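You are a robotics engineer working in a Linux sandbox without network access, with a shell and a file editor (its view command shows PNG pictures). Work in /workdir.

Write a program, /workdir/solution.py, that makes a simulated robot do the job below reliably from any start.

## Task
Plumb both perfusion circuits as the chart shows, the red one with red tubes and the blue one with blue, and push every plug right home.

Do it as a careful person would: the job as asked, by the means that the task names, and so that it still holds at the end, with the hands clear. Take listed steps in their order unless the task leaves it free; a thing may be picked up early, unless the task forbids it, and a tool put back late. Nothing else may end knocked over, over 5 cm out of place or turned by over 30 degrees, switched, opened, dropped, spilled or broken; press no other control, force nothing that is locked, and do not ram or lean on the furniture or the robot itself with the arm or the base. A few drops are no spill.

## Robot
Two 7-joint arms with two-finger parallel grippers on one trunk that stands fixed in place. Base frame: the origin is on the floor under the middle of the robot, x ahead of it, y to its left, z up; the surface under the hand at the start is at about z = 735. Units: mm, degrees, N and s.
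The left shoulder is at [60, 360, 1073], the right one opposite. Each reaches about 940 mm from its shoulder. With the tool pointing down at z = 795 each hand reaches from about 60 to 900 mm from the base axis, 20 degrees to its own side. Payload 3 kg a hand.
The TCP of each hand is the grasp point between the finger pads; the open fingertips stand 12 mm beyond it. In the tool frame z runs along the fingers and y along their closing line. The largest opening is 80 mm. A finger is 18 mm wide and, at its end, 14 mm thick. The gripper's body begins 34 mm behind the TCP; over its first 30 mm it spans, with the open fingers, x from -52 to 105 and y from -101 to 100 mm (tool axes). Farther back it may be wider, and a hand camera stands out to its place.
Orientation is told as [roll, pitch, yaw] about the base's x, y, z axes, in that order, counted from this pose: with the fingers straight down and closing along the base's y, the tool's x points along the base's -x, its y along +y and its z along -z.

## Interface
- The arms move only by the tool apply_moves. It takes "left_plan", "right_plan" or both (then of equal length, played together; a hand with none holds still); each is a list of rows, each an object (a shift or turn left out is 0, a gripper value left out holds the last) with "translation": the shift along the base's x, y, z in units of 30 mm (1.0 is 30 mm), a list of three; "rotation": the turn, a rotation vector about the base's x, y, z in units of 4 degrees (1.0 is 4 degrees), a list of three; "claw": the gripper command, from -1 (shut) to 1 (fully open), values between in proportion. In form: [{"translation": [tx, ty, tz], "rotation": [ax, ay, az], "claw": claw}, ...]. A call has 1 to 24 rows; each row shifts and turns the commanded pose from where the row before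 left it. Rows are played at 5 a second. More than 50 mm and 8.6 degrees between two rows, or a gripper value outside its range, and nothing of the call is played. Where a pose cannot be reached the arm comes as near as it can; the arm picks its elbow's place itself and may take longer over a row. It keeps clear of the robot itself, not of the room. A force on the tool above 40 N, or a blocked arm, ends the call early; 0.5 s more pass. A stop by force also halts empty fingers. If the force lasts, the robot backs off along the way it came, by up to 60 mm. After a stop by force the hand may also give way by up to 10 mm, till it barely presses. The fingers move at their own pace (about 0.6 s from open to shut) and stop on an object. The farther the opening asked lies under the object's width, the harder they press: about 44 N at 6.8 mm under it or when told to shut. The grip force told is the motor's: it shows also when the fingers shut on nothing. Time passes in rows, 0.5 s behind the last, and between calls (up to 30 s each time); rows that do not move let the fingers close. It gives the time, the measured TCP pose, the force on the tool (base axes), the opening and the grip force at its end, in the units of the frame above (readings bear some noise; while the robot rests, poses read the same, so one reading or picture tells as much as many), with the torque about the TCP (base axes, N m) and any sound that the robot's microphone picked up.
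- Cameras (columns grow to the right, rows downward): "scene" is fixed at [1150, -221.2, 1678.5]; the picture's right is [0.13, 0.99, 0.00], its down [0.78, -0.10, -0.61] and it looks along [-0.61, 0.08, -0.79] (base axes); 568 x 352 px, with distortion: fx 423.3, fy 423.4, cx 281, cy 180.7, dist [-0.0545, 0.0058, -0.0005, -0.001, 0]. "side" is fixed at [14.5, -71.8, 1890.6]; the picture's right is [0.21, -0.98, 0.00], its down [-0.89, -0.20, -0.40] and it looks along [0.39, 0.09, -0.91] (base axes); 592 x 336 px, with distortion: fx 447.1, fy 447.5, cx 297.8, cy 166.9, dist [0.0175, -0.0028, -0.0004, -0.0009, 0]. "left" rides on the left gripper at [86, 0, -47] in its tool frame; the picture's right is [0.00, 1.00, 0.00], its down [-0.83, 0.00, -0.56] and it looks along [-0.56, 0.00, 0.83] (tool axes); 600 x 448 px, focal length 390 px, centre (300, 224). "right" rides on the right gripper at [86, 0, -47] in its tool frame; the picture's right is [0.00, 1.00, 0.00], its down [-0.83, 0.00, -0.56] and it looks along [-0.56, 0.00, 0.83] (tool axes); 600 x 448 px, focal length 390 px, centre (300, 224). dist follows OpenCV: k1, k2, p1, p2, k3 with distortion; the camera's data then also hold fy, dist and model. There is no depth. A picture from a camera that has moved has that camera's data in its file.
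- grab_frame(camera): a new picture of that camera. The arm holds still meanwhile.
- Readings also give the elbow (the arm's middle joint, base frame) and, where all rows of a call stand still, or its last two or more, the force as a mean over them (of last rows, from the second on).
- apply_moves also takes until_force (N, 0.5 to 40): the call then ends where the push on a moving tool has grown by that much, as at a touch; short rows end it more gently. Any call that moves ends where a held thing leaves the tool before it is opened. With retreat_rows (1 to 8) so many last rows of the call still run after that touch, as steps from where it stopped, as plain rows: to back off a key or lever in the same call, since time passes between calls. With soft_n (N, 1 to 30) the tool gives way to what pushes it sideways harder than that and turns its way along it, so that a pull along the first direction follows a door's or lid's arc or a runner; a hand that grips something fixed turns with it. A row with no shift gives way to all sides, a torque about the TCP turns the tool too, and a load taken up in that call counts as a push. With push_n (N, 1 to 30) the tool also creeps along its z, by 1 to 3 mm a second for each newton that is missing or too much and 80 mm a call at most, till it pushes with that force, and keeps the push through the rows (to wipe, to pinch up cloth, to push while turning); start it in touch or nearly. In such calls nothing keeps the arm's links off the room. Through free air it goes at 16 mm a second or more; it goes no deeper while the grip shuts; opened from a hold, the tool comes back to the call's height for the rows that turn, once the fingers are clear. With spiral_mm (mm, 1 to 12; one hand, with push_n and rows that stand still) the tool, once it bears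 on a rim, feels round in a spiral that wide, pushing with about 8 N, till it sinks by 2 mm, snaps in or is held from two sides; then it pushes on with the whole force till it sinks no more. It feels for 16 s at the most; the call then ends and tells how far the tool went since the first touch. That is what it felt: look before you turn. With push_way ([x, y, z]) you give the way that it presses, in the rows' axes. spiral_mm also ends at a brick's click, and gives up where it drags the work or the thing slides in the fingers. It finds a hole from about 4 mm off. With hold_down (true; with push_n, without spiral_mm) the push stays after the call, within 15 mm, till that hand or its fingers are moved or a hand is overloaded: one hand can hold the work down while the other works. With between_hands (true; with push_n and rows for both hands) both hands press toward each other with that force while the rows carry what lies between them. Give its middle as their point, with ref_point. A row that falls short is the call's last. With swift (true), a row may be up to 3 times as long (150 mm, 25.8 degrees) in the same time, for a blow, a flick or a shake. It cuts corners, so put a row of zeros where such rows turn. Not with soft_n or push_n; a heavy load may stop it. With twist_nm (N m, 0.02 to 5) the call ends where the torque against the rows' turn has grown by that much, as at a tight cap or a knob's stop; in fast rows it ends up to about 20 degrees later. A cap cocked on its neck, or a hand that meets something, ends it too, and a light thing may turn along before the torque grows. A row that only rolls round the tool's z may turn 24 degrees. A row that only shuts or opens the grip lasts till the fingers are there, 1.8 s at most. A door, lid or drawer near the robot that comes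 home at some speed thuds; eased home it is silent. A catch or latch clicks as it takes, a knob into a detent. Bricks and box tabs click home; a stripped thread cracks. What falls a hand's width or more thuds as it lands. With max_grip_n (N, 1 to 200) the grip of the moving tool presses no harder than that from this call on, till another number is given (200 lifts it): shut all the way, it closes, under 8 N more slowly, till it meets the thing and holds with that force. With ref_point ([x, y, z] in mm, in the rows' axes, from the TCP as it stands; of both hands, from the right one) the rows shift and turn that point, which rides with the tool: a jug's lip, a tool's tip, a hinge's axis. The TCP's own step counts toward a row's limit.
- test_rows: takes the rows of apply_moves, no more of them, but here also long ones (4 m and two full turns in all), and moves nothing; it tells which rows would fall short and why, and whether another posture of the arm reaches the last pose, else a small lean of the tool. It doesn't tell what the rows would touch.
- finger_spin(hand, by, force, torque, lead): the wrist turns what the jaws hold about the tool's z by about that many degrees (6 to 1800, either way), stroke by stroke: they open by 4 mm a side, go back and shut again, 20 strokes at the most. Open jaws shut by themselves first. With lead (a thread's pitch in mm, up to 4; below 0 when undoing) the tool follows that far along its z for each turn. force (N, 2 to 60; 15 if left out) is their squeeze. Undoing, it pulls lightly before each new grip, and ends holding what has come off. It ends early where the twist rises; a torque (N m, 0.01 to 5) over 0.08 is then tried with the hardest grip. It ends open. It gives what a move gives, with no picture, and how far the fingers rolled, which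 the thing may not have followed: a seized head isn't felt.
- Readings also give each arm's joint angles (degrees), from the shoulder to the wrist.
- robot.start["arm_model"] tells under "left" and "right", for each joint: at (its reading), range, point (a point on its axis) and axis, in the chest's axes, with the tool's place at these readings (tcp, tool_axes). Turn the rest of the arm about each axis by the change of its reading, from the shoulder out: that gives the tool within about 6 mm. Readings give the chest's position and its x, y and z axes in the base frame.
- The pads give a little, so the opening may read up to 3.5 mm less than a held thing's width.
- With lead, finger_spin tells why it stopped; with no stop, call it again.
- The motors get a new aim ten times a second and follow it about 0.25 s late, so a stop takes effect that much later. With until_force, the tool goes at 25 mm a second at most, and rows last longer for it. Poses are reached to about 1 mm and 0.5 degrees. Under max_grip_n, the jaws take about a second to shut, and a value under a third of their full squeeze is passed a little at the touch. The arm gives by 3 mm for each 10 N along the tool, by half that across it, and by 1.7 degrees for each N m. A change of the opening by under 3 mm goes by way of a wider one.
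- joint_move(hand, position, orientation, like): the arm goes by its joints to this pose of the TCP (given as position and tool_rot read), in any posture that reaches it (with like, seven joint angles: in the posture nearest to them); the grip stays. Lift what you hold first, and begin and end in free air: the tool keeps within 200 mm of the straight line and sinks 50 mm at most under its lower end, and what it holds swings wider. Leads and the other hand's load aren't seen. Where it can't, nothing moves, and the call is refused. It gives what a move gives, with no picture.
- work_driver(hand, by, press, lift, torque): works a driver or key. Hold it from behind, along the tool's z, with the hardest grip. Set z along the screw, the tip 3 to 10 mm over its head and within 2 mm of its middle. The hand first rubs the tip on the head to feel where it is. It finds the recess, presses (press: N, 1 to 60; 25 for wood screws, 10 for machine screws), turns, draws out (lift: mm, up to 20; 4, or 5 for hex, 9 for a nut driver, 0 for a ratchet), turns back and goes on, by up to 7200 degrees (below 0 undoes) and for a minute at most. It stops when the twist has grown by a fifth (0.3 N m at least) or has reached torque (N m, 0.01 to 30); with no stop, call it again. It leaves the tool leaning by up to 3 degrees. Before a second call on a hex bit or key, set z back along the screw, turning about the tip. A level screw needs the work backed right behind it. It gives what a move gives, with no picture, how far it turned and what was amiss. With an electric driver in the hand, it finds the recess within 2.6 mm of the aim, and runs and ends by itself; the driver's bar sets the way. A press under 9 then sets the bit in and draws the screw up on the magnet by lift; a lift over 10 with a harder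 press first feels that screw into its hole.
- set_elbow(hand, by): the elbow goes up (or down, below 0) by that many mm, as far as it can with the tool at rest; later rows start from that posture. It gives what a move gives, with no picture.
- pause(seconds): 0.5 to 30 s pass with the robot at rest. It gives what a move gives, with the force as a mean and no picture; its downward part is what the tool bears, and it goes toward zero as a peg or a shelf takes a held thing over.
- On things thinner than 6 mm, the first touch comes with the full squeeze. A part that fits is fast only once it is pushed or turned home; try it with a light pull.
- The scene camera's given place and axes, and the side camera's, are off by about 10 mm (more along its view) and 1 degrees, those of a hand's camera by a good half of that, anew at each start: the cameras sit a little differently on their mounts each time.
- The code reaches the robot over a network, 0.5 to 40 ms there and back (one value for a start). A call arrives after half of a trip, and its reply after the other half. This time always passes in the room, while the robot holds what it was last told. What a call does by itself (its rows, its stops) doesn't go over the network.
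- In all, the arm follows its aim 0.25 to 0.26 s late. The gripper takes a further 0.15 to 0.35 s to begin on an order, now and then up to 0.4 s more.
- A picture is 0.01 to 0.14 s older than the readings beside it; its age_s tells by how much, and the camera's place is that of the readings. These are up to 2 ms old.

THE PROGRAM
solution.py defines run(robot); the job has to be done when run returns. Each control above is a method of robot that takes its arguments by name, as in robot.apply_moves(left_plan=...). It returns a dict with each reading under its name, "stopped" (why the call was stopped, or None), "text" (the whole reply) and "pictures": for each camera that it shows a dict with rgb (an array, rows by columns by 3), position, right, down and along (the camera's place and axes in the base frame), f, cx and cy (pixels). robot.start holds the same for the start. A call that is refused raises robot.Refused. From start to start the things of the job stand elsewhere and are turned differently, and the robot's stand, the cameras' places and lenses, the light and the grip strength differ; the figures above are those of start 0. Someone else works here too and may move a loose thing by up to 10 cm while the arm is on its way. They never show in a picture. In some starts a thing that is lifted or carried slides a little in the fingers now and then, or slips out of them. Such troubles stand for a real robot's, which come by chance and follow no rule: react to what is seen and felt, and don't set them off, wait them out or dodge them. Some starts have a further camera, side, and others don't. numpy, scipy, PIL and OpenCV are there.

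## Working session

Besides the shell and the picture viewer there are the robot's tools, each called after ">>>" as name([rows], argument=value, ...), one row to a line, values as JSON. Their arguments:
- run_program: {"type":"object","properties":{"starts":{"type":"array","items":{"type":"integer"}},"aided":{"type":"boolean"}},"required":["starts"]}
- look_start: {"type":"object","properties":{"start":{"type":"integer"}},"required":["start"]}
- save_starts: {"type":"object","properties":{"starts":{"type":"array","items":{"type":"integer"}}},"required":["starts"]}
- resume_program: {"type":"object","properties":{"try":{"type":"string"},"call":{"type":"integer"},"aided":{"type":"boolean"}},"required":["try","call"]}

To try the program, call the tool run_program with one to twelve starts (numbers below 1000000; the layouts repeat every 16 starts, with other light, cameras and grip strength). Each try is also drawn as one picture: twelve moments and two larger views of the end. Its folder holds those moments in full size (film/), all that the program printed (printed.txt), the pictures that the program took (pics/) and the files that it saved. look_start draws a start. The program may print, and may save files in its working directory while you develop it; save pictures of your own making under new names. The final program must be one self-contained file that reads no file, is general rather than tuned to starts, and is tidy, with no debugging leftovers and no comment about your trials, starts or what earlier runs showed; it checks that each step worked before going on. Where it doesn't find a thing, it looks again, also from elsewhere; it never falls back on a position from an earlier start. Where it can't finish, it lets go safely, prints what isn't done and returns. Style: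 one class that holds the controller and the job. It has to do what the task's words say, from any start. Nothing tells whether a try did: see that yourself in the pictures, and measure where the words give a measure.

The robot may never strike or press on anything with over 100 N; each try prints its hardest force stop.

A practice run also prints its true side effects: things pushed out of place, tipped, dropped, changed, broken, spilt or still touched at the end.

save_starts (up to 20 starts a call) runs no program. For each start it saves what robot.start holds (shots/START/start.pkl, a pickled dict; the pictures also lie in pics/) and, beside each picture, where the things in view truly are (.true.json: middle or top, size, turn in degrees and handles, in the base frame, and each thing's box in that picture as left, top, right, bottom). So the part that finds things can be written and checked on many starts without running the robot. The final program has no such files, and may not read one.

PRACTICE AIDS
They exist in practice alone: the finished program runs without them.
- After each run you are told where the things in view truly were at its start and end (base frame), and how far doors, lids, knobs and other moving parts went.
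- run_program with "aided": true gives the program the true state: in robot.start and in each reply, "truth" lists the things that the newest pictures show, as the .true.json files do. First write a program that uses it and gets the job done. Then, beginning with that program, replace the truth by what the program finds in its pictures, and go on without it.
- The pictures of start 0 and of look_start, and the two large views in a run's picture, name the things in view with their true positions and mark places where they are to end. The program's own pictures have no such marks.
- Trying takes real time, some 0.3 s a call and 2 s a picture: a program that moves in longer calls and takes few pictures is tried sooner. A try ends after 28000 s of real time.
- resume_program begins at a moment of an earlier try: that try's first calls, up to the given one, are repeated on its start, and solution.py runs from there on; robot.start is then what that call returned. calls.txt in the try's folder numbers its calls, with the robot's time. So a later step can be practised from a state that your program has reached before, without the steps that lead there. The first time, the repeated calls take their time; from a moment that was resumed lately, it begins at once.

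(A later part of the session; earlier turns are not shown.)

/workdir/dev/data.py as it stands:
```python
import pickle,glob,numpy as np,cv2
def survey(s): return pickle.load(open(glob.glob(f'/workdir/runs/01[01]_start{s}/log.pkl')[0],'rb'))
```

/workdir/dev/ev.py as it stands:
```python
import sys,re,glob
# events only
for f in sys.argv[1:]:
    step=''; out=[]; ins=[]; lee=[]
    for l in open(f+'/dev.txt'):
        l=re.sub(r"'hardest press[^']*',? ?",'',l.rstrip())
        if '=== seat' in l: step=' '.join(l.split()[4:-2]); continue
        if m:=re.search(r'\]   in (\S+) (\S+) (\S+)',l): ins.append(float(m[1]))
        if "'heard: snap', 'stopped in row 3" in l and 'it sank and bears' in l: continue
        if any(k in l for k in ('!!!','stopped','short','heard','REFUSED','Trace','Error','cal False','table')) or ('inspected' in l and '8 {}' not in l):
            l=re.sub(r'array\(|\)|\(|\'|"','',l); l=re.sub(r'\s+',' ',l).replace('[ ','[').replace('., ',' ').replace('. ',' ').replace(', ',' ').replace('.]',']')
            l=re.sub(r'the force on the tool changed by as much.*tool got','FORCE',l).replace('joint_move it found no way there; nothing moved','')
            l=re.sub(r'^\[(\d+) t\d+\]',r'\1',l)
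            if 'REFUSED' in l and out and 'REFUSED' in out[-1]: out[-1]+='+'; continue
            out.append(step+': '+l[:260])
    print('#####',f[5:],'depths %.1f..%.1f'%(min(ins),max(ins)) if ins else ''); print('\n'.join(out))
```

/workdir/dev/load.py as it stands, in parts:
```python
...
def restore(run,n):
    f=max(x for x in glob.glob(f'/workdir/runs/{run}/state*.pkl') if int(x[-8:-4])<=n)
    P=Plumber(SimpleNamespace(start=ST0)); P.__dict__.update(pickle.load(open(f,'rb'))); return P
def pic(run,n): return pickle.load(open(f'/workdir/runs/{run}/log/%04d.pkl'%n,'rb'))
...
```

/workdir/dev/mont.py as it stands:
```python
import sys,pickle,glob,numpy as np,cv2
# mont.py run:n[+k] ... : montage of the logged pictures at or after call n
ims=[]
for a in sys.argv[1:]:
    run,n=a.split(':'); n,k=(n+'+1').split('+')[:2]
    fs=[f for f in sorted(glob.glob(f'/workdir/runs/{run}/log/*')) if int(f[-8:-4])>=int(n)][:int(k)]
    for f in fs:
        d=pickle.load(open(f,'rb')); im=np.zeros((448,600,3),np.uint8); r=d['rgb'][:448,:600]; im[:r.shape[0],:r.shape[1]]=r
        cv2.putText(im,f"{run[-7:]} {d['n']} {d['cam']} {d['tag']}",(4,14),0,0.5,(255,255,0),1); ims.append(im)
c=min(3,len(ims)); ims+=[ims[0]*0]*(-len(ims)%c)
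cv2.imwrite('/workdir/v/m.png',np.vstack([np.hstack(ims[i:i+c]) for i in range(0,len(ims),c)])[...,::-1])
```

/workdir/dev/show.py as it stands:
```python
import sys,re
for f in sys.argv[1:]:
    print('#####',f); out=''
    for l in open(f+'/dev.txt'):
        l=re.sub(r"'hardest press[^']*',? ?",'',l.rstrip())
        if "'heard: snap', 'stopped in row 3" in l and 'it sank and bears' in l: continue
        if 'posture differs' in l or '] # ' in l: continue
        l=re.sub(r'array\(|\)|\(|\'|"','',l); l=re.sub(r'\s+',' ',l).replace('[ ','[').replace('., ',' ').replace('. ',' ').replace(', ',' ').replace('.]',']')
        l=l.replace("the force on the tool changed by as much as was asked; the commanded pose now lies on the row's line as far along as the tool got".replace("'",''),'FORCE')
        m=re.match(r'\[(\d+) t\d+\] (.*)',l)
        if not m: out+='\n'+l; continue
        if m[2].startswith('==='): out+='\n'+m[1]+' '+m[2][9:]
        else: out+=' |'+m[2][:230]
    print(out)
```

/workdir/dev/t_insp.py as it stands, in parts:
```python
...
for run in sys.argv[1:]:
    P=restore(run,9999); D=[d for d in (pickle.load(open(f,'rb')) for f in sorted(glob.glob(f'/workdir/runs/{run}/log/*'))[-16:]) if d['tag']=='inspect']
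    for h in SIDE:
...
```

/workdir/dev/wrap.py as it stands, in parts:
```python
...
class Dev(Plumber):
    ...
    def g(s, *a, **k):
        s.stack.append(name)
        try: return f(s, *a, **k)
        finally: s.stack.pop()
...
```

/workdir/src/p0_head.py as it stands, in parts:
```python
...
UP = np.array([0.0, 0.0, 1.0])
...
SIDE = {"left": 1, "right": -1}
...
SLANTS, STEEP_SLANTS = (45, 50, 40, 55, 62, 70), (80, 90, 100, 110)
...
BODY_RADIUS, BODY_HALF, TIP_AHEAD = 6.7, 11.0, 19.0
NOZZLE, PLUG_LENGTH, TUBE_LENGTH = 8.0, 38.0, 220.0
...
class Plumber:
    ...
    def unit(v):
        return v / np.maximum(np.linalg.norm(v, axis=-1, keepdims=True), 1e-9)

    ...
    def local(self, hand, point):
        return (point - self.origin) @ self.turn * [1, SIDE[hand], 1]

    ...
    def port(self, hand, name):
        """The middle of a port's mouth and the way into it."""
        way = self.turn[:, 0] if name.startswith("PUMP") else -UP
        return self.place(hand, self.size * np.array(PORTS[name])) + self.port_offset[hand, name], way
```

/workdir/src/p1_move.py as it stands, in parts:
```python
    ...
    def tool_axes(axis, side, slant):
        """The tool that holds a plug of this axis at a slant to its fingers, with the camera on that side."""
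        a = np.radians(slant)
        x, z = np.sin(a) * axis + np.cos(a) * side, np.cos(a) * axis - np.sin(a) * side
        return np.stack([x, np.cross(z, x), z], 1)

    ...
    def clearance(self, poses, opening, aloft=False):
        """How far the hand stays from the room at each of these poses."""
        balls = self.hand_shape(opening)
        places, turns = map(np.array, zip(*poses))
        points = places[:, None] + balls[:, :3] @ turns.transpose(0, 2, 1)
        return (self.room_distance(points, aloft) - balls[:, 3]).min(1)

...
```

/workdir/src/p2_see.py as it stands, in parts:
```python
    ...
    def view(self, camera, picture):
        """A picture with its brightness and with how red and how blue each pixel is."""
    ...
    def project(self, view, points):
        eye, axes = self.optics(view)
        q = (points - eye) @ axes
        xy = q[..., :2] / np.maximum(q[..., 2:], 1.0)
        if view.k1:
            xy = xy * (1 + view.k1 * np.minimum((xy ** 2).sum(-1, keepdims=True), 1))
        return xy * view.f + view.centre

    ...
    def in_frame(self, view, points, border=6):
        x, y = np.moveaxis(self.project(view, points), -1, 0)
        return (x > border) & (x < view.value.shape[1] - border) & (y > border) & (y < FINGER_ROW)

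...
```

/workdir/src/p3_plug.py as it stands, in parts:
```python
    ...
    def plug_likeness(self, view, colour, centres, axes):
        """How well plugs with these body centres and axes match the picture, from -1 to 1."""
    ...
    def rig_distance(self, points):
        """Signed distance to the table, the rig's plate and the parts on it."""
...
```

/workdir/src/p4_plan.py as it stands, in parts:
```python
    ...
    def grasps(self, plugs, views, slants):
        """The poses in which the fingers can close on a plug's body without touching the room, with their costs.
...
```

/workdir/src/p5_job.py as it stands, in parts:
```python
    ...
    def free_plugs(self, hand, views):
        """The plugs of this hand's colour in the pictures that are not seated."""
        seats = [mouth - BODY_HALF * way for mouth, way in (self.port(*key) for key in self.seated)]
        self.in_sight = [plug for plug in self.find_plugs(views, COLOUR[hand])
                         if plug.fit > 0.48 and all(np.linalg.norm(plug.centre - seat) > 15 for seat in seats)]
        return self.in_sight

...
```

>>> run_program(starts=[89,81,83,90,92,80,82,84])

```text
start 89: the program ran to its end; ended at 1268 s after 689 calls; force stops 0; side effects: none; picture: runs/023_start89/film.png
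truly, at the start (base frame, mm): red tube middle [696.0, 199.0, 739.0]; red plug middle [566.0, 186.0, 741.0], turned -85.0 degrees; red plug middle [827.0, 212.0, 741.0], turned -85.0 degrees; red tube middle [648.0, 205.0, 740.0]; red plug middle [517.0, 217.0, 741.0], turned -95.0 degrees; red plug middle [778.0, 194.0, 742.0], turned -95.0 degrees; red tube middle [623.0, 257.0, 740.0]; red plug middle [492.0, 264.0, 741.0], turned -93.0 degrees; red plug middle [754.0, 251.0, 742.0], turned -93.0 degrees; red tube middle [714.0, 262.0, 739.0]; red plug middle [587.0, 230.0, 741.0], turned -77.0 degrees; red plug middle [841.0, 295.0, 741.0], turned -76.0 degrees; blue tube middle [712.0, -417.0, 739.0]; blue plug middle [584.0, -441.0, 741.0], turned -73.0 degrees; blue plug middle [842.0, -413.0, 741.0], turned -92.0 degrees; blue tube middle [657.0, -427.0, 739.0]
truly, at the end (base frame, mm): red tube middle [566.0, -38.0, 837.0]; red plug middle [510.0, -10.0, 784.0], turned -31.0 degrees; red plug middle [595.0, -26.0, 792.0], turned 81.0 degrees; red tube middle [622.0, -66.0, 824.0]; red plug middle [703.0, -59.0, 785.0], turned 90.0 degrees; red plug middle [595.0, -70.0, 792.0], turned 90.0 degrees; red tube middle [685.0, 37.0, 835.0]; red plug middle [703.0, -11.0, 785.0], turned 90.0 degrees; red plug middle [735.0, 85.0, 830.0], turned 8.0 degrees; red tube middle [560.0, 55.0, 872.0]; red plug middle [605.0, 85.0, 830.0], turned -180.0 degrees; red plug middle [510.0, 46.0, 784.0], turned 123.0 degrees; blue tube middle [559.0, -258.0, 873.0]; blue plug middle [510.0, -246.0, 784.0], turned -123.0 degrees; blue plug middle [605.0, -285.0, 830.0], turned -179.0 degrees; blue tube middle [567.0, -161.0, 837.0]
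Both circuits are plumbed and every plug is home.
seated 16 calls 689

start 81: the program ran to its end; ended at 1169 s after 633 calls; force stops 0; side effects: none; picture: runs/023_start81/film.png
truly, at the start (base frame, mm): red tube middle [671.0, 245.0, 740.0]; red plug middle [552.0, 190.0, 742.0], turned -66.0 degrees; red plug middle [790.0, 300.0, 741.0], turned -65.0 degrees; red tube middle [718.0, 273.0, 740.0]; red plug middle [592.0, 240.0, 746.0], turned -73.0 degrees; red plug middle [847.0, 297.0, 741.0], turned -82.0 degrees; red tube middle [609.0, 270.0, 739.0]; red plug middle [479.0, 288.0, 741.0], turned -97.0 degrees; red plug middle [739.0, 253.0, 741.0], turned -96.0 degrees; red tube middle [641.0, 232.0, 739.0]; red plug middle [511.0, 250.0, 741.0], turned -97.0 degrees; red plug middle [771.0, 216.0, 741.0], turned -96.0 degrees; blue tube middle [684.0, -350.0, 739.0]; blue plug middle [561.0, -305.0, 741.0], turned -109.0 degrees; blue plug middle [807.0, -394.0, 741.0], turned -109.0 degrees; blue tube middle [710.0, -355.0, 740.0]
truly, at the end (base frame, mm): red tube middle [623.0, -25.0, 831.0]; red plug middle [595.0, -20.0, 792.0], turned -85.0 degrees; red plug middle [703.0, -9.0, 785.0], turned -90.0 degrees; red tube middle [558.0, 108.0, 874.0]; red plug middle [510.0, 96.0, 784.0], turned 37.0 degrees; red plug middle [605.0, 134.0, 831.0], turned -135.0 degrees; red tube middle [683.0, 91.0, 830.0]; red plug middle [703.0, 39.0, 785.0], turned 90.0 degrees; red plug middle [735.0, 135.0, 830.0], turned 7.0 degrees; red tube middle [566.0, 11.0, 836.0]; red plug middle [510.0, 40.0, 784.0], turned -47.0 degrees; red plug middle [595.0, 24.0, 792.0], turned 86.0 degrees; blue tube middle [567.0, -110.0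, 836.0]; blue plug middle [510.0, -140.0, 784.0], turned -150.0 degrees; blue plug middle [595.0, -124.0, 792.0], turned 93.0 degrees; blue tube middle [554.0, -210.0, 875.0]
red PUMP OUT: there is no free way to bring the tube down
red TRAP IN: something is in the fingers' way
Both circuits are plumbed and every plug is home.
seated 16 calls 633

start 83: the program ran to its end; ended at 1109 s after 613 calls; force stops 0; side effects: none; picture: runs/023_start83/film.png
truly, at the start (base frame, mm): red tube middle [675.0, 350.0, 739.0]; red plug middle [556.0, 296.0, 741.0], turned -65.0 degrees; red plug middle [795.0, 404.0, 741.0], turned -67.0 degrees; red tube middle [561.0, 335.0, 739.0]; red plug middle [435.0, 372.0, 741.0], turned -103.0 degrees; red plug middle [684.0, 289.0, 741.0], turned -111.0 degrees; red tube middle [626.0, 427.0, 739.0]; red plug middle [496.0, 444.0, 741.0], turned -97.0 degrees; red plug middle [756.0, 410.0, 741.0], turned -97.0 degrees; red tube middle [580.0, 509.0, 739.0]; red plug middle [451.0, 530.0, 741.0], turned -99.0 degrees; red plug middle [709.0, 488.0, 741.0], turned -99.0 degrees; blue tube middle [551.0, -238.0, 739.0]; blue plug middle [421.0, -253.0, 741.0], turned -83.0 degrees; blue plug middle [681.0, -223.0, 741.0], turned -83.0 degrees; blue tube middle [586.0, -290.0, 739.0]
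truly, at the end (base frame, mm): red tube middle [457.0, 207.0, 873.0]; red plug middle [410.0, 196.0, 784.0], turned -145.0 degrees; red plug middle [505.0, 235.0, 830.0], turned 78.0 degrees; red tube middle [467.0, 112.0, 836.0]; red plug middle [410.0, 140.0, 784.0], turned -30.0 degrees; red plug middle [495.0, 124.0, 792.0], turned 80.0 degrees; red tube middle [523.0, 77.0, 801.0]; red plug middle [603.0, 91.0, 785.0], turned 91.0 degrees; red plug middle [495.0, 80.0, 792.0], turned 91.0 degrees; red tube middle [587.0, 184.0, 838.0]; red plug middle [635.0, 235.0, 830.0], turned -165.0 degrees; red plug middle [603.0, 139.0, 785.0], turned -90.0 degrees; blue tube middle [463.0, -8.0, 839.0]; blue plug middle [410.0, -40.0, 785.0], turned -134.0 degrees; blue plug middle [495.0, -24.0, 792.0], turned 131.0 degrees; blue tube middle [459.0, -108.0, 873.0]
blue TRAP IN: something is in the fingers' way
Both circuits are plumbed and every plug is home.
seated 16 calls 611

start 90: the program ran to its end; ended at 1137 s after 630 calls; force stops 0; side effects: none; picture: runs/023_start90/film.png
truly, at the start (base frame, mm): red tube middle [535.0, 273.0, 739.0]; red plug middle [405.0, 261.0, 741.0], turned -85.0 degrees; red plug middle [666.0, 286.0, 741.0], turned -85.0 degrees; red tube middle [614.0, 338.0, 739.0]; red plug middle [486.0, 309.0, 741.0], turned -75.0 degrees; red plug middle [743.0, 355.0, 741.0], turned -86.0 degrees; red tube middle [535.0, 353.0, 739.0]; red plug middle [405.0, 341.0, 741.0], turned -82.0 degrees; red plug middle [666.0, 364.0, 741.0], turned -84.0 degrees; red tube middle [605.0, 448.0, 739.0]; red plug middle [480.0, 486.0, 741.0], turned -107.0 degrees; red plug middle [731.0, 411.0, 741.0], turned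 -107.0 degrees; blue tube middle [631.0, -279.0, 739.0]; blue plug middle [503.0, -254.0, 741.0], turned -103.0 degrees; blue plug middle [761.0, -297.0, 741.0], turned -95.0 degrees; blue tube middle [582.0, -309.0, 739.0]
truly, at the end (base frame, mm): red tube middle [574.0, 26.0, 832.0]; red plug middle [545.0, 30.0, 792.0], turned -91.0 degrees; red plug middle [653.0, 41.0, 785.0], turned -90.0 degrees; red tube middle [517.0, 62.0, 837.0]; red plug middle [460.0, 90.0, 784.0], turned -30.0 degrees; red plug middle [545.0, 74.0, 792.0], turned 85.0 degrees; red tube middle [634.0, 136.0, 836.0]; red plug middle [653.0, 89.0, 785.0], turned 90.0 degrees; red plug middle [685.0, 185.0, 830.0], turned 1.0 degrees; red tube middle [508.0, 157.0, 874.0]; red plug middle [555.0, 185.0, 830.0], turned -176.0 degrees; red plug middle [460.0, 146.0, 784.0], turned 124.0 degrees; blue tube middle [517.0, -60.0, 838.0]; blue plug middle [545.0, -74.0, 792.0], turned -60.0 degrees; blue plug middle [460.0, -90.0, 784.0], turned 28.0 degrees; blue tube middle [635.0, -136.0, 837.0]
Both circuits are plumbed and every plug is home.
seated 16 calls 630

start 92: the program ran to its end; ended at 1208 s after 659 calls; force stops 0; side effects: none; picture: runs/023_start92/film.png
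truly, at the start (base frame, mm): red tube middle [684.0, 190.0, 739.0]; red plug middle [553.0, 198.0, 741.0], turned -93.0 degrees; red plug middle [815.0, 182.0, 741.0], turned -93.0 degrees; red tube middle [665.0, 254.0, 739.0]; red plug middle [536.0, 278.0, 741.0], turned -100.0 degrees; red plug middle [793.0, 230.0, 741.0], turned -100.0 degrees; red tube middle [617.0, 320.0, 739.0]; red plug middle [487.0, 328.0, 741.0], turned -93.0 degrees; red plug middle [748.0, 313.0, 741.0], turned -93.0 degrees; red tube middle [586.0, 358.0, 739.0]; red plug middle [455.0, 361.0, 741.0], turned -92.0 degrees; red plug middle [717.0, 354.0, 741.0], turned -92.0 degrees; blue tube middle [653.0, -333.0, 739.0]; blue plug middle [526.0, -301.0, 741.0], turned -100.0 degrees; blue plug middle [775.0, -379.0, 741.0], turned -113.0 degrees; blue tube middle [679.0, -334.0, 742.0]
truly, at the end (base frame, mm): red tube middle [559.0, 105.0, 873.0]; red plug middle [605.0, 135.0, 830.0], turned 168.0 degrees; red plug middle [510.0, 96.0, 784.0], turned 124.0 degrees; red tube middle [567.0, 12.0, 837.0]; red plug middle [510.0, 40.0, 784.0], turned -46.0 degrees; red plug middle [595.0, 24.0, 792.0], turned 86.0 degrees; red tube middle [625.0, -25.0, 792.0]; red plug middle [703.0, -9.0, 785.0], turned 91.0 degrees; red plug middle [595.0, -20.0, 792.0], turned 91.0 degrees; red tube middle [685.0, 86.0, 837.0]; red plug middle [703.0, 39.0, 785.0], turned 90.0 degrees; red plug middle [735.0, 135.0, 830.0], turned 7.0 degrees; blue tube middle [685.0, -186.0, 837.0]; blue plug middle [735.0, -235.0, 830.0], turned -6.0 degrees; blue plug middle [703.0, -139.0, 785.0], turned -90.0 degrees; blue tube middle [559.0, -207.0, 873.0]
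Both circuits are plumbed and every plug is home.
seated 16 calls 658

start 80: the program ran to its end; ended at 1130 s after 642 calls; force stops 0; side effects: none; picture: runs/023_start80/film.png
truly, at the start (base frame, mm): red tube middle [598.0, 163.0, 739.0]; red plug middle [468.0, 158.0, 741.0], turned -88.0 degrees; red plug middle [729.0, 172.0, 741.0], turned -86.0 degrees; red tube middle [458.0, 194.0, 739.0]; red plug middle [328.0, 205.0, 741.0], turned -91.0 degrees; red plug middle [586.0, 169.0, 741.0], turned -104.0 degrees; red tube middle [551.0, 247.0, 739.0]; red plug middle [420.0, 254.0, 741.0], turned -97.0 degrees; red plug middle [680.0, 260.0, 741.0], turned -79.0 degrees; red tube middle [474.0, 347.0, 739.0]; red plug middle [353.0, 398.0, 741.0], turned -113.0 degrees; red plug middle [595.0, 297.0, 741.0], turned -113.0 degrees; blue tube middle [448.0, -388.0, 739.0]; blue plug middle [318.0, -384.0, 741.0], turned -87.0 degrees; blue plug middle [578.0, -407.0, 741.0], turned -100.0 degrees; blue tube middle [552.0, -399.0, 739.0]
truly, at the end (base frame, mm): red tube middle [458.0, 58.0, 873.0]; red plug middle [410.0, 46.0, 784.0], turned -58.0 degrees; red plug middle [505.0, 85.0, 830.0], turned 6.0 degrees; red tube middle [585.0, 38.0, 835.0]; red plug middle [603.0, -11.0, 785.0], turned 89.0 degrees; red plug middle [635.0, 85.0, 830.0], turned 5.0 degrees; red tube middle [524.0, -74.0, 799.0]; red plug middle [603.0, -59.0, 785.0], turned 90.0 degrees; red plug middle [495.0, -70.0, 792.0], turned 89.0 degrees; red tube middle [469.0, -38.0, 835.0]; red plug middle [495.0, -26.0, 792.0], turned -89.0 degrees; red plug middle [410.0, -10.0, 784.0], turned 152.0 degrees; blue tube middle [584.0, -237.0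, 836.0]; blue plug middle [603.0, -189.0, 785.0], turned 89.0 degrees; blue plug middle [635.0, -285.0, 830.0], turned 179.0 degrees; blue tube middle [522.0, -124.0, 794.0]
Both circuits are plumbed and every plug is home.
seated 16 calls 642

start 82: the program ran to its end; ended at 1180 s after 675 calls; force stops 1, the hardest at 40 N; side effects: none; picture: runs/023_start82/film.png
truly, at the start (base frame, mm): red tube middle [502.0, 208.0, 739.0]; red plug middle [372.0, 219.0, 741.0], turned -95.0 degrees; red plug middle [633.0, 196.0, 741.0], turned -95.0 degrees; red tube middle [572.0, 299.0, 739.0]; red plug middle [442.0, 281.0, 742.0], turned -82.0 degrees; red plug middle [703.0, 311.0, 741.0], turned -87.0 degrees; red tube middle [447.0, 295.0, 739.0]; red plug middle [316.0, 309.0, 741.0], turned -95.0 degrees; red plug middle [577.0, 285.0, 741.0], turned -92.0 degrees; red tube middle [540.0, 410.0, 739.0]; red plug middle [419.0, 460.0, 741.0], turned -112.0 degrees; red plug middle [662.0, 361.0, 741.0], turned -112.0 degrees; blue tube middle [515.0, -348.0, 740.0]; blue plug middle [387.0, -318.0, 742.0], turned -104.0 degrees; blue plug middle [643.0, -373.0, 741.0], turned -99.0 degrees; blue tube middle [451.0, -340.0, 739.0]
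truly, at the end (base frame, mm): red tube middle [418.0, 12.0, 838.0]; red plug middle [445.0, 24.0, 792.0], turned -106.0 degrees; red plug middle [360.0, 40.0, 784.0], turned 135.0 degrees; red tube middle [409.0, 107.0, 873.0]; red plug middle [360.0, 96.0, 784.0], turned -56.0 degrees; red plug middle [455.0, 135.0, 830.0], turned -10.0 degrees; red tube middle [474.0, -23.0, 801.0]; red plug middle [553.0, -9.0, 785.0], turned 90.0 degrees; red plug middle [445.0, -20.0, 792.0], turned 90.0 degrees; red tube middle [535.0, 86.0, 837.0]; red plug middle [585.0, 135.0, 830.0], turned 174.0 degrees; red plug middle [553.0, 39.0, 785.0], turned -90.0 degrees; blue tube middle [409.0, -210.0, 874.0]; blue plug middle [360.0, -196.0, 784.0], turned -128.0 degrees; blue plug middle [455.0, -235.0, 830.0], turned 175.0 degrees; blue tube middle [535.0, -186.0, 838.0]
Both circuits are plumbed and every plug is home.
seated 16 calls 667

start 84: the program ran to its end; ended at 1868 s after 978 calls; force stops 0; side effects: none; picture: runs/023_start84/film.png
truly, at the start (base frame, mm): red tube middle [645.0, 203.0, 739.0]; red plug middle [519.0, 241.0, 741.0], turned -107.0 degrees; red plug middle [770.0, 165.0, 741.0], turned -107.0 degrees; red tube middle [518.0, 185.0, 741.0]; red plug middle [388.0, 198.0, 741.0], turned -94.0 degrees; red plug middle [646.0, 160.0, 752.0], turned -104.0 degrees; red tube middle [668.0, 255.0, 739.0]; red plug middle [539.0, 281.0, 741.0], turned -101.0 degrees; red plug middle [796.0, 229.0, 741.0], turned -101.0 degrees; red tube middle [531.0, 365.0, 739.0]; red plug middle [402.0, 346.0, 741.0], turned -82.0 degrees; red plug middle [661.0, 384.0, 741.0], turned -82.0 degrees; blue tube middle [565.0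, -318.0, 739.0]; blue plug middle [434.0, -304.0, 741.0], turned -96.0 degrees; blue plug middle [695.0, -331.0, 741.0], turned -96.0 degrees; blue tube middle [555.0, -359.0, 739.0]
truly, at the end (base frame, mm): red tube middle [509.0, 105.0, 872.0]; red plug middle [555.0, 135.0, 830.0], turned 177.0 degrees; red plug middle [460.0, 96.0, 784.0], turned 124.0 degrees; red tube middle [568.0, -30.0, 783.0]; red plug middle [653.0, -9.0, 785.0], turned 91.0 degrees; red plug middle [544.0, -20.0, 794.0], turned 95.0 degrees; red tube middle [519.0, 10.0, 834.0]; red plug middle [545.0, 24.0, 792.0], turned -113.0 degrees; red plug middle [460.0, 40.0, 784.0], turned 134.0 degrees; red tube middle [635.0, 86.0, 835.0]; red plug middle [653.0, 39.0, 785.0], turned 90.0 degrees; red plug middle [685.0, 135.0, 830.0], turned 6.0 degrees; blue tube middle [586.0, -57.0, 799.0]; blue plug middle [653.0, -91.0, 785.0], turned 89.0 degrees; blue plug middle [545.0, -80.0, 792.0], turned 133.0 degrees; blue tube middle [635.0, -184.0, 838.0]
Both circuits are plumbed and every plug is home.
seated 16 calls 965
```

```bash
cd /workdir; python3 dev/ev.py runs/023_*
```

```text
##### 023_start80 depths 6.2..8.8
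l CHIP OUT #1: 437 plan 4 0s !!! sweep [-48 245 18] 23 lean25 lee27
l CHIP OUT #2: 464 !!! table
##### 023_start81 depths 6.5..9.6
l PUMP IN #1: 47 joint_move [heard: thud]
r FEED #1: 153 apply_moves [stopped in row 3 right hand: FORCE]
l PUMP OUT #1: 176 !!! setback there is no free way to bring the tube down w 12.1
l TRAP IN #1: 262 apply_moves [stopped in row 5 left hand: FORCE]
l TRAP IN #1: 262 short [0.8 0.6 4.5] [34 36 4 116 7 48 19] [-0.3 0.0 0.9]
l TRAP IN #1: 262 !!! setback something is in the fingers way w 24.3
r CHIP IN #1: 420 joint_move [heard: thud]
l WASTE #1: 516 apply_moves [stopped in row 5 left hand: FORCE]
##### 023_start82 depths 6.7..10.7
l CHIP IN #1: 318 !!! table
l CHIP IN #2: 340 apply_moves [stopped in row 5 left hand: the force on the tool passed its limit at 40 N the readings are from after the stop; the commanded pose is now the measured one]
l CHIP IN #2: 352 REFUSED  [-42 -59 106 140 28 50 98] [-37 -70 112 138 24 45 98]+
r CHIP IN #1: 416 !!! table
r CHIP IN #2: 450 REFUSED  [-37 -76 100 152 60 62 75] [-33 -81 107 147 53 58 81]+++++
##### 023_start83 depths 7.6..9.1
r TRAP IN #1: 273 apply_moves [stopped in row 5 right hand: FORCE]
r TRAP IN #1: 273 short [2.5 0.6 5.5] [37 29 9 130 10 39 27] [0.0 0.5 0.1]
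r TRAP IN #1: 273 !!! setback something is in the fingers way w 23.7
l CHIP OUT #1: 474 REFUSED  [-39 -80 116 157 72 31 53] [-37 -81 123 157 75 21 51]+
##### 023_start84 depths 6.9..8.7
l PUMP OUT #1: 176 REFUSED  [-76 -10 92 91 1 112 -75] [-35 43 88 107 -38 80 -125]+
r TRAP IN #1: 269 !!! unplug
r TRAP IN #1: 278 apply_moves [heard: pop]
r TRAP IN #1: 284 !!! table
r TRAP IN #1: 284 REFUSED  [-59 51 106 128 -63 80 -123] [-68 -6 85 127 0 55 -27]+++++++
r TRAP IN #1: 310 inspected left 4 {}
r TRAP IN #1: 325 inspected right 2 {}
r TRAP IN #2: 368 !!! unplug
r TRAP IN #2: 377 apply_moves [heard: pop]
r TRAP IN #2: 383 !!! table
r TRAP IN #2: 383 REFUSED  [-65 38 107 129 -53 69 -129] [-94 -24 86 122 24 78 7]
r TRAP IN #2: 409 inspected left 4 {}
r TRAP IN #2: 424 inspected right 2 {}
r TRAP IN #3: 466 !!! unplug
r TRAP IN #3: 475 apply_moves [heard: pop]
r TRAP IN #3: 481 !!! table
r TRAP IN #3: 483 REFUSED  [-11 -7 14 131 74 19 -11] [47 -20 -52 139 133 -12 34]+
r TRAP IN #3: 510 inspected left 4 {}
r TRAP IN #3: 525 inspected right 2 {}
l CHIP IN #1: 613 !!! table
l CHIP IN #2: 644 !!! table
r TRAP OUT #1: 773 apply_moves [stopped in row 5 right hand: FORCE]
r TRAP OUT #1: 773 short [-0.5 0.4 4.2] [-12 31 9 132 -87 7 -21] [0.1 -1.0 0.8]
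##### 023_start89 depths 7.5..10.3
l CHIP IN #1: 296 plan 4 0s !!! sweep [-51 272 18] 23 lean25 lee43
l CHIP IN #2: 323 !!! table
l CHIP IN #3: 351 !!! table
r CHIP OUT #1: 582 !!! table
##### 023_start90 depths 6.3..10.8
r CHIP IN #1: 365 plan 6 0s !!! sweep [-64 238 15] 37 lean10 lee29
r CHIP IN #2: 391 !!! table
##### 023_start92 depths 6.8..9.8
r CHIP IN #1: 376 !!! table
l CHIP OUT #1: 459 plan 4 0s !!! sweep [-66 233 19] 22 lean25 lee40
l CHIP OUT #2: 479 apply_moves [stopped in row 5 left hand: FORCE]
l CHIP OUT #2: 485 !!! table
r CHIP OUT #1: 580 REFUSED  [-128 25 106 140 -29 14 -182] [-94 -4 87 130 -2 42 -61]
```

View /workdir/runs/023_start84/film.png

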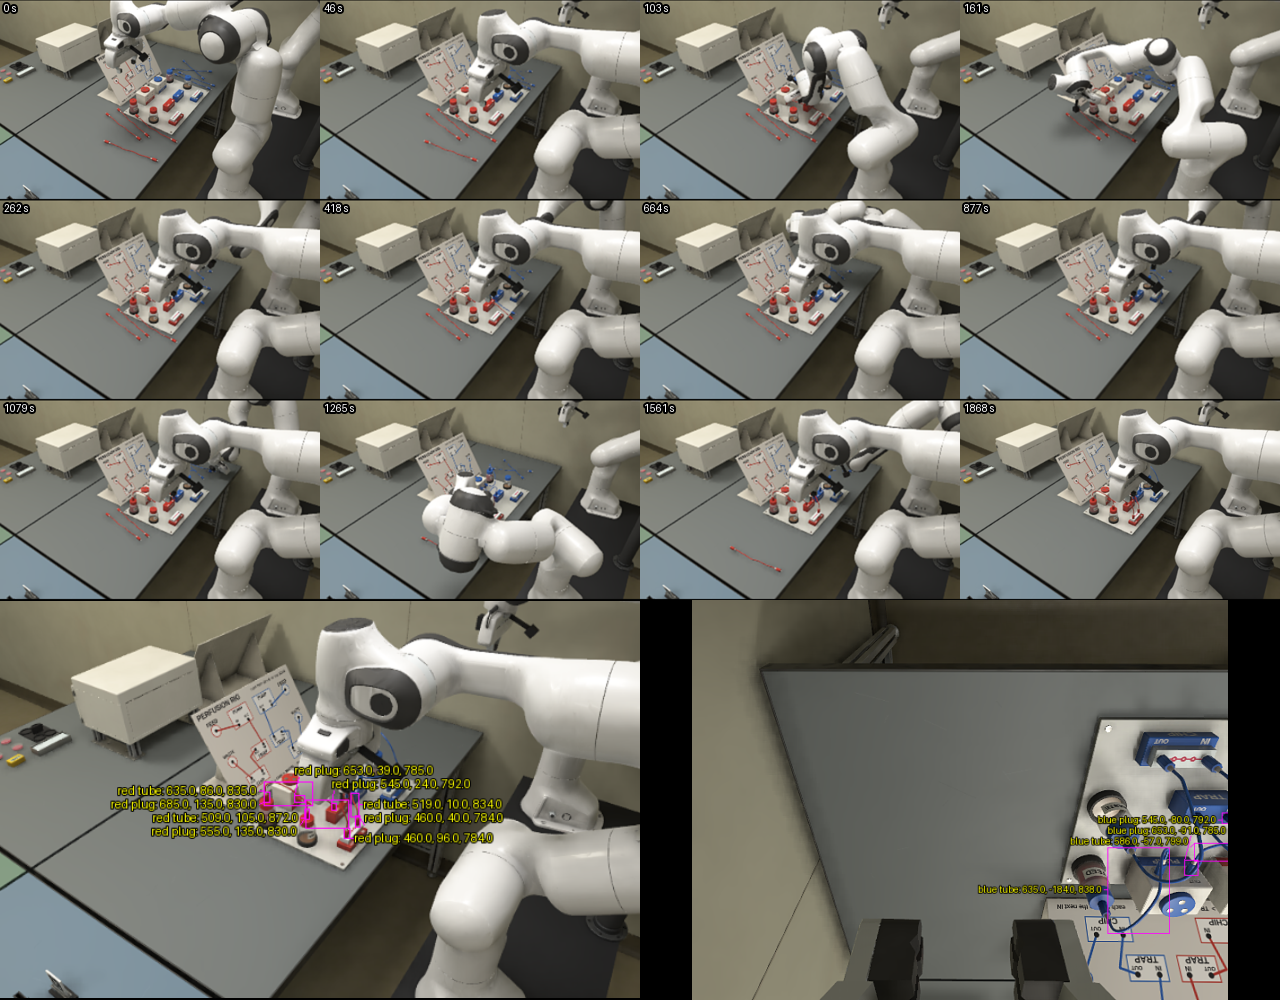

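```bash
cd /workdir; python3 dev/show.py runs/023_start84 | cut -c1-700 | head -24; python3 dev/mont.py 023_start84:235+3 023_start84:260+6
```

```text
##### runs/023_start84
 |cal True 8 [576.2 -49.9 735.3] 0.9974940467836187
25 l PUMP IN #1 cpu 10 |plugs 3 6 |plan 183 0s [-187 394 6] sl45 sk0 c0 p45 lee15 |plan 3 0s lay15 0 -35 1 lee17 |picked 0.84 w 11.7 |plan 3 0s lay15 0 -35 1 lee19 |in 8.7 -0.7 0.3 w 11.7
57 l FEED #1 cpu 27 |plugs 3 2 |tube [-190 72 2] 1.00/0.91 |plan 168 1s [-190 72 2] sl50 sk0 c1 p st100 lee11 |picked 0.95 w 12.5 |in 8.3 -0.0 0.7 w 12.5
90 r PUMP IN #1 cpu 43 |plugs 3 8 |plan 258 1s [-167 298 6] sl50 sk0 c1 p45 lee8 |plan 3 0s lay15 0 -35 1 lee22 |picked 0.69 w 11.7 |plan 3 0s lay15 0 -35 1 lee17 |in 6.9 -0.3 0.4 w 11.7
123 r FEED #1 cpu 59 |plugs 3 1 |tube [-191 80 13] 1.00/0.83 |plan 200 0s [-191 80 13] sl45 sk0 c0 p st100 lee27 |picked 0.89 w 12.2 |in 7.0 0.2 1.5 w 12.1
155 l PUMP OUT #1 cpu 70 |plugs 3 4 |plan 72 1s [-201 249 6] sl62 sk0 c3 p25 lee15 |plan 3 0s lay0 9 -35 1 lee26 |picked 0.74 w 11.5 |plan 3 0s lay0 9 -35 1 lee27 |REFUSED joint_move it found no way there; nothing moved [-76 -10 92 91 1 112 -75] [-35 43 88 107 -38 80 -125] |REFUSED joint_move it found no way there; nothing moved [-76 -10 92 91 1 112 -75] [-50 36 92 101 -21 91 -114] |in 7.7 1.1 0.5 w 11.5
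189 r PUMP OUT #1 cpu 80 |plugs 3 6 |plan 183 0s [-157 252 6] sl55 sk0 c2 p45 lee12 |plan 3 0s lay0 9 -35 1 lee17 |picked 0.72 w 11.6 |plan 3 0s lay0 9 -35 1 lee17 |in 7.2 -2.5 0.4 w 11.6
222 l TRAP IN #1 cpu 90 |plugs 3 1 |tube [-191 60 2] 1.00/0.92 |plan 144 0s [-191 60 2] sl45 sk0 c0 p st-0 lee21 |picked 0.95 w 11.5 |in 8.0 -0.1 0.3 w 11.5
255 r TRAP IN #1 cpu 101 |plugs 3 1 |tube [-186 -20 10] 1.00/0.81 |plan 8 0s None |plugs 6 2 |tube [-187 -20 10] 0.97/0.76 |plan 4 0s None |!!! unplug |plan 3 0s [91 41 50] sl45 sk0 c0 p st-10 lee22 |picked 0.00 w 11.6 |apply_moves [heard: pop] |!!! table |plan 16 0s lay380 0 0 1 lee9 |REFUSED joint_move it found no way there; nothing moved [-59 51 106 128 -63 80 -123] [-68 -6 85 127 0 55 -27] |REFUSED joint_move it found no way there; nothing moved [-59 51 106 128 -63 80 -123] [-86 -24 99 122 6 37 8] |REFUSED joint_move it found no way there; nothing moved [-59 51 106 128 -63 80 -123] [-48 -2 73 118 -25 54 -39] |REFUSED joint_move it found no way there; nothing moved [-59 51 106 128 -63 80 
325 r PUMP OUT #2 cpu 147 |plugs 3 6 |plan 174 0s [-120 390 6] sl45 sk0 c2 p45 lee21 |plan 3 0s lay0 9 0 1 lee18 |picked 0.62 w 12.1 |plan 3 0s lay0 9 0 1 lee18 |in 7.6 -1.0 0.1 w 12.0
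356 r TRAP IN #2 cpu 158 |plugs 3 1 |tube [-186 -21 10] 1.00/0.78 |plan 12 0s None |plugs 6 3 |tube [-187 -20 10] 1.00/0.77 |!!! unplug |plan 3 0s [91 41 50] sl45 sk0 c0 p st-10 lee20 |picked 0.00 w 11.6 |apply_moves [heard: pop] |!!! table |plan 16 0s lay500 0 -30 1 lee11 |REFUSED joint_move it found no way there; nothing moved [-65 38 107 129 -53 69 -129] [-94 -24 86 122 24 78 7] |inspected left 4 {} |inspected right 2 {}
424 r PUMP OUT #3 cpu 202 |plugs 3 6 |plan 207 3s [-138 409 6] sl55 sk0 c2 p25 lee18 |plan 3 0s lay10 9 -35 1 lee18 |picked 0.80 w 12.2 |plan 3 0s lay10 9 -35 1 lee20 |in 7.0 -0.4 0.2 w 12.2
454 r TRAP IN #3 cpu 215 |plugs 3 1 |tube [-170 91 13] 0.97/0.82 |plugs 6 3 |tube [-170 92 13] 1.00/0.81 |!!! unplug |plan 3 0s [91 41 50] sl45 sk0 c0 p st-0 lee17 |picked 0.00 w 12.1 |apply_moves [heard: pop] |!!! table |plan 16 0s lay420 0 0 1 lee11 |REFUSED joint_move it found no way there; nothing moved [-11 -7 14 131 74 19 -11] [47 -20 -52 139 133 -12 34] |REFUSED joint_move it found no way there; nothing moved [-0 -18 1 143 101 19 14] [47 -20 -52 139 133 -12 34] |inspected left 4 {} |inspected right 2 {}
525 r PUMP OUT #4 cpu 267 |plugs 3 6 |plan 213 1s [-125 499 5] sl45 sk0 c0 p45 lee25 |plan 3 0s lay0 9 -35 1 lee16 |picked 0.62 w 12.3 |plan 3 0s lay0 9 -35 1 lee22 |in 7.6 -0.4 0.3 w 12.3
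557 r TRAP IN #4 cpu 284 |plugs 3 1 |tube [-178 -4 5] 1.00/0.83 |plan 120 0s [-178 -4 5] sl45 sk0 c0 p st0 lee24 |picked 0.82 w 11.7 |in 7.5 -0.4 -0.4 w 11.7
591 l CHIP IN #1 cpu 296 |plugs 3 2 |plan 42 1s [-50 334 6] sl70 sk0 c5 p0 lee10 |plan 5 0s None |plan 33 2s [-50 329 6] sl62 sk15 c11 p0 lee4 |plan 5 0s None |plan 24 1s None |plan 60 2s [-50 334 6] sl70 sk0 c5 p0 lee12 |plan 16 0s lay420 0 -30 1 lee9 |picked 0.82 w 11.5 |!!! table |plan 16 0s lay420 0 -30 1 lee10
624 l CHIP IN #2 cpu 312 |plugs 3 3 |plan 6 0s [-70 296 7] sl90 sk0 c10 p25 lee28 |plan 16 0s lay500 0 -30 1 lee19 |picked 0.82 w 11.3 |!!! table |plan 16 0s lay500 0 -30 1 lee19
654 l CHIP IN #3 cpu 323 |plugs 3 4 |plan 216 1s [-161 398 7] sl55 sk0 c2 p45 lee12 |plan 5 0s lay-45 95 45 1 lee18 |picked 0.70 w 11.3 |plan 5 0s lay-45 95 45 1 lee18 |in 8.6 -0.7 0.6 w 11.4
686 l TRAP OUT #1 cpu 334 |plugs 3 1 |tube [-22 249 1] 0.81/0.89 |plugs 6 3 |tube [-21 249 1] 1.00/0.88 |tube [-126 73 53] 0.86/0.61 |plan 190 0s [-21 249 1] sl45 sk0 c0 p st-0 lee12 |picked 0.95 w 12.2 |in 7.9 0.4 0.2 w 12.2
726 r CHIP IN #1 cpu 361 |plugs 3 4 |plan 156 2s [174 493 6] sl45 sk0 c1 p25 lee12 |plan 5 0s lay-60 95 45 1 lee19 |picked 0.97 w 11.6 |plan 5 0s lay-60 95 45 1 lee18 |in 7.7 -3.4 -0.8 w 11.5
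760 r TRAP OUT #1 cpu 370 |plugs 3 1 |tube [-7 278 1] 1.00/0.84 |plan 105 1s [-7 278 1] sl50 sk0 c4 p st-12 lee8 |apply_moves [stopped in row 5 right hand: FORCE] |short [-0.5 0.4 4.2] [-12 31 9 132 -87 7 -21] [0.1 -1.0 0.8] |picked 0.90 w 11.5 |in 8.1 -0.2 -0.8 w 11.4
793 l CHIP OUT #1 cpu 375 |plugs 3 3 |plan 108 1s [-161 478 6] sl45 sk0 c0 p25 lee19 |plan 7 0s lay-33 95 45 1 lee21 |picked 0.71 w 11.6 |plan 7 0s lay-33 95 45 1 lee29 |in 8.3 -2.2 0.7 w 11.6
829 l WASTE #1 cpu 385 |plugs 3 1 |tube [-28 319 1] 0.72/0.89 |plugs 6 3 |tube [-29 319 1] 1.00/0.89 |plan 216 0s [-29 319 1] sl45 sk0 c0 p st85 lee32 |picked 0.98 w 11.7 |in 7.9 0.7 0.4 w 11.7
```

View /workdir/v/m.png

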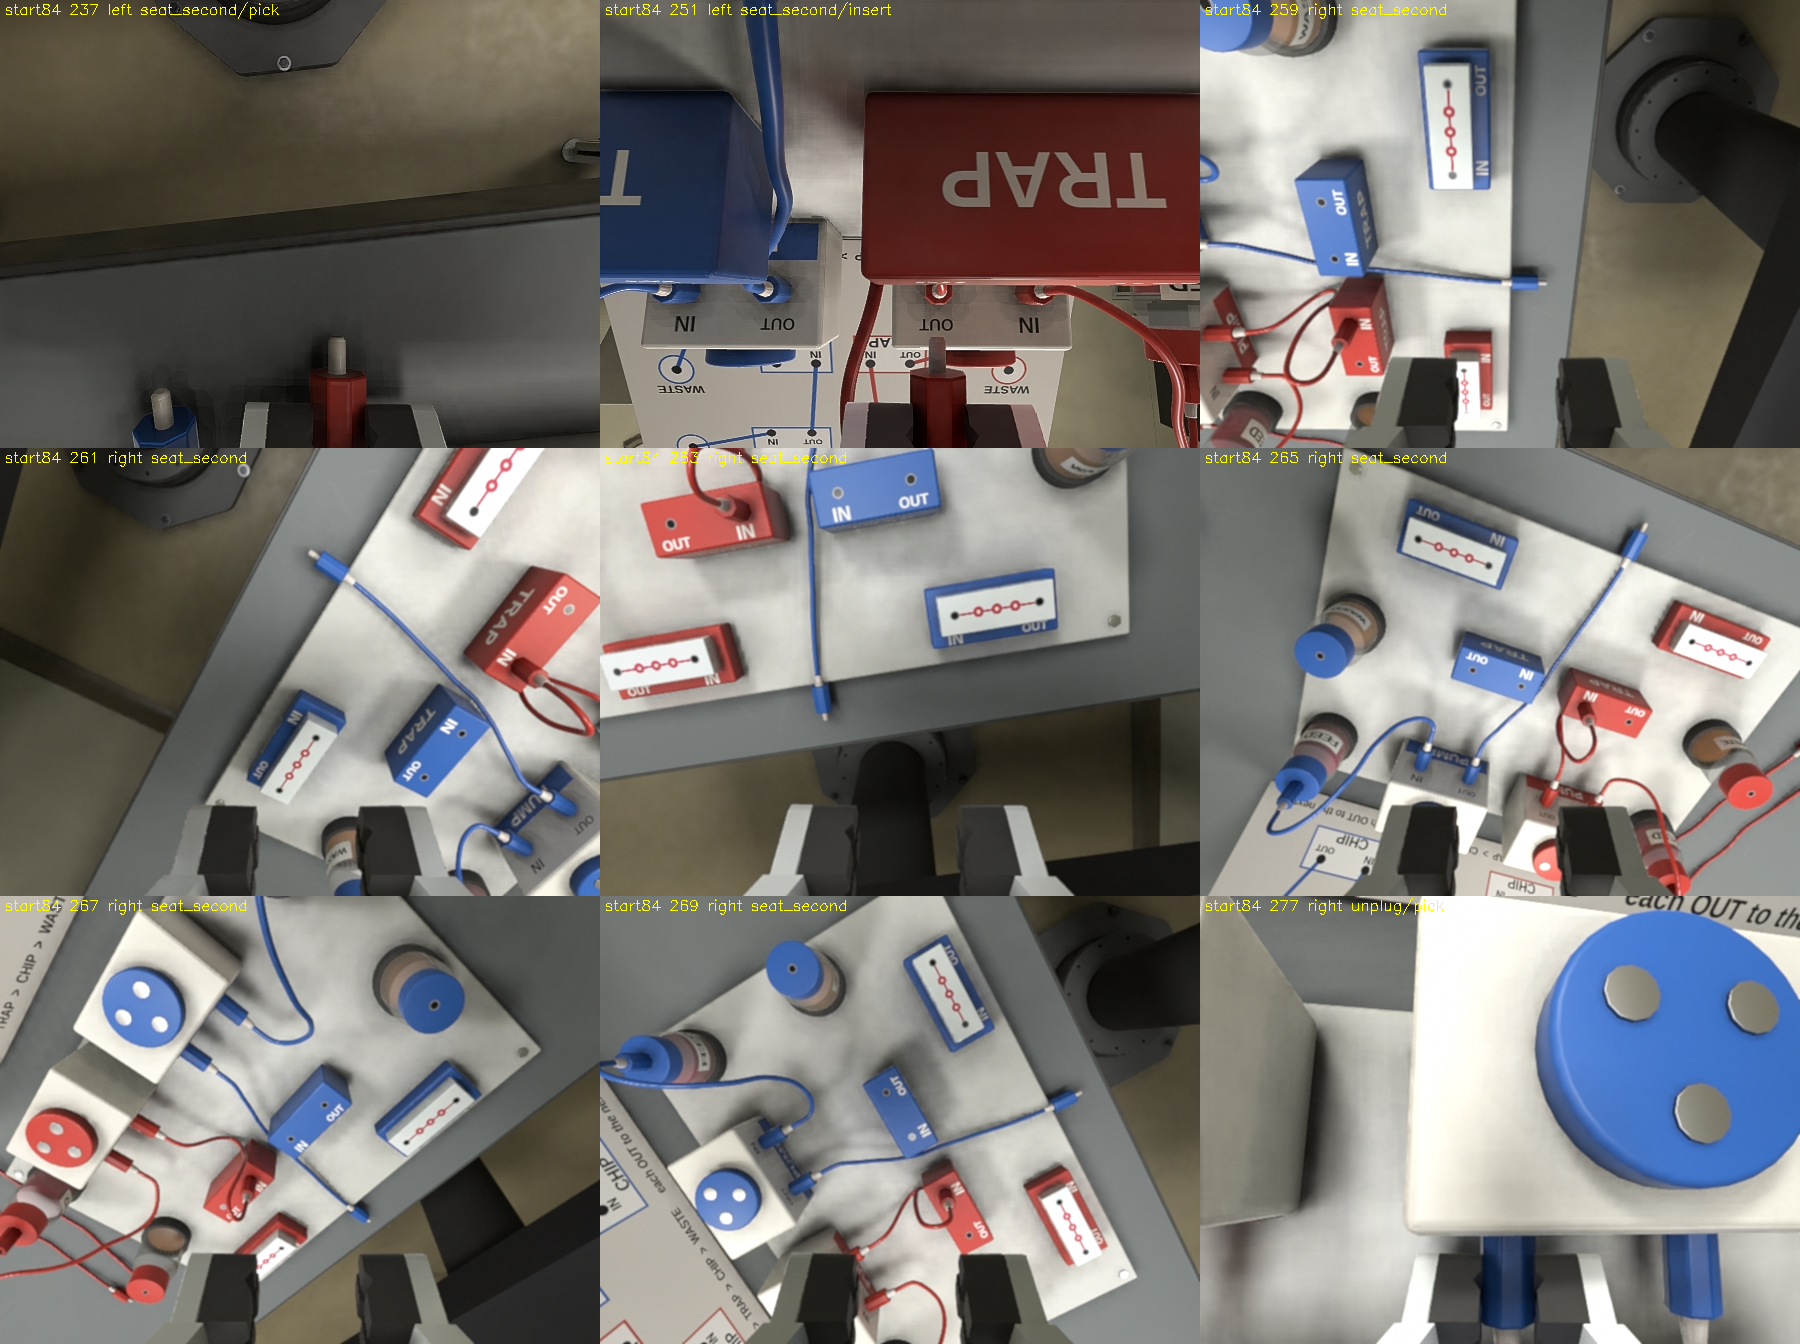

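```bash
cd /workdir; ls runs/023_start84 | grep -v state; ls runs/023_start84/log | tail -16 | tr '\n' ' '; cd dev; cat > t_y.py <<'E'
exec(open('/workdir/dev/load.py').read())
run='023_start84'
P=restore(run,256); 
V=[P.view('right',pic(run,n)) for n in (259,261,263)]
pl=P.free_plugs('right',V)
for p in pl:
    print(P.local('right',p.tip),P.local('right',p.centre),p.axis,p.fit,P.rig_distance(p.centre))
    G=P.grasps([p],V,SLANTS+STEEP_SLANTS)
    print([(g.slant,g.skew,round(g.cost)) for g in G])
    side=UP
    for sl in SLANTS:
        side=P.unit(UP-p.axis*(UP@p.axis)); turn=P.tool_axes(p.axis,side,sl); sin,cos=np.sin(np.radians(sl)),np.cos(np.radians(sl))
        bites=np.arange(9,1,-1.); places=p.tip-(NOZZLE+3.7+9*sin+12*cos)*p.axis+(9*abs(cos)+12*sin-bites)[:,None]*side
        print(sl,P.clearance([(x,turn) for x in places],24))
E
python3 t_y.py
```

```text
calls.txt
dev.txt
film
film.png
log
pics
printed.txt
solution.py
0916.pkl 0930.pkl 0937.pkl 0939.pkl 0941.pkl 0943.pkl 0945.pkl 0947.pkl 0949.pkl 0952.pkl 0954.pkl 0956.pkl 0958.pkl 0960.pkl 0962.pkl 0964.pkl [-186.2  -19.9    9.5] [-167.2  -18.8   10.3] [-1.   0.1 -0. ] 0.8115140622367665 10.275860019522272
[(62, 0, 5), (70, 0, 6), (80, 0, 9), (90, 0, 13), (100, 0, 15), (110, 0, 13), (110, 0, 16), (110, 15, 20), (110, 0, 17), (110, -15, 21)]
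45 [-13.7 -12.7 -11.7 -10.7  -9.7  -8.7  -7.7  -6.7]
50 [-10.2  -9.2  -8.2  -7.2  -6.2  -5.2  -4.2  -3.2]
40 [-17.4 -16.4 -15.4 -14.4 -13.4 -12.4 -11.4 -10.4]
55 [-7.1 -6.1 -5.1 -4.1 -3.1 -2.1 -1.1 -0.1]
62 [-3.3 -2.3 -1.3 -0.8 -0.2  0.8  1.8  2. ]
70 [-1.3 -1.2 -1.2 -0.8  0.2  0.9  1.   1. ]
```

```bash
cd /workdir; cd dev; cat > t_y.py <<'E'
exec(open('/workdir/dev/load.py').read())
import os
run='023_start84'
P=restore(run,900); 
key=('left','TRAP IN'); mouth,way=P.port(*key); gaps=np.arange(-3,8.1,.5); tiles=[]
for f in sorted(glob.glob(f'/workdir/runs/{run}/log/*')):
    d=pickle.load(open(f,'rb'))
    if d['cam'] not in SIDE or d['n']<252: continue
    v=P.view(d['cam'],d); c=mouth-(BODY_HALF+gaps[:,None])*way
    if not P.in_frame(v,c[0],30): continue
    fit=P.plug_likeness(v,'red',c,np.tile(way,(len(gaps),1))); ray=P.unit(c[0]-v.eye)
    if fit.max()>.4 and abs(ray[2])<.87:
        print(d['n'],d['cam'],d['tag'],'gap',gaps[np.argmax(fit)],'fit %.2f'%fit.max(),'ray %.2f'%ray[2])
        x,y=P.project(v,mouth+10*UP).astype(int); t=cv2.resize(cv2.getRectSubPix(d['rgb'],(80,80),(float(x),float(y))),(240,240),interpolation=cv2.INTER_CUBIC); cv2.putText(t,str(d['n']),(4,14),0,.5,(255,255,0),1); tiles.append(t)
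tiles+=[tiles[0]*0]*(-len(tiles)%6)
cv2.imwrite('/workdir/v/m.png',np.vstack([np.hstack(tiles[i:i+6]) for i in range(0,len(tiles),6)])[...,::-1])
E
python3 t_y.py
```

```text
360 right seat_second gap -2.5 fit 0.44 ray -0.81
500 left inspect gap -2.0 fit 0.47 ray -0.78
515 right inspect gap -1.0 fit 0.41 ray -0.79
562 right seat_second gap -2.0 fit 0.48 ray -0.80
722 left seat_second/insert gap 2.0 fit 0.80 ray -0.04
939 left inspect gap -2.0 fit 0.42 ray -0.78
```

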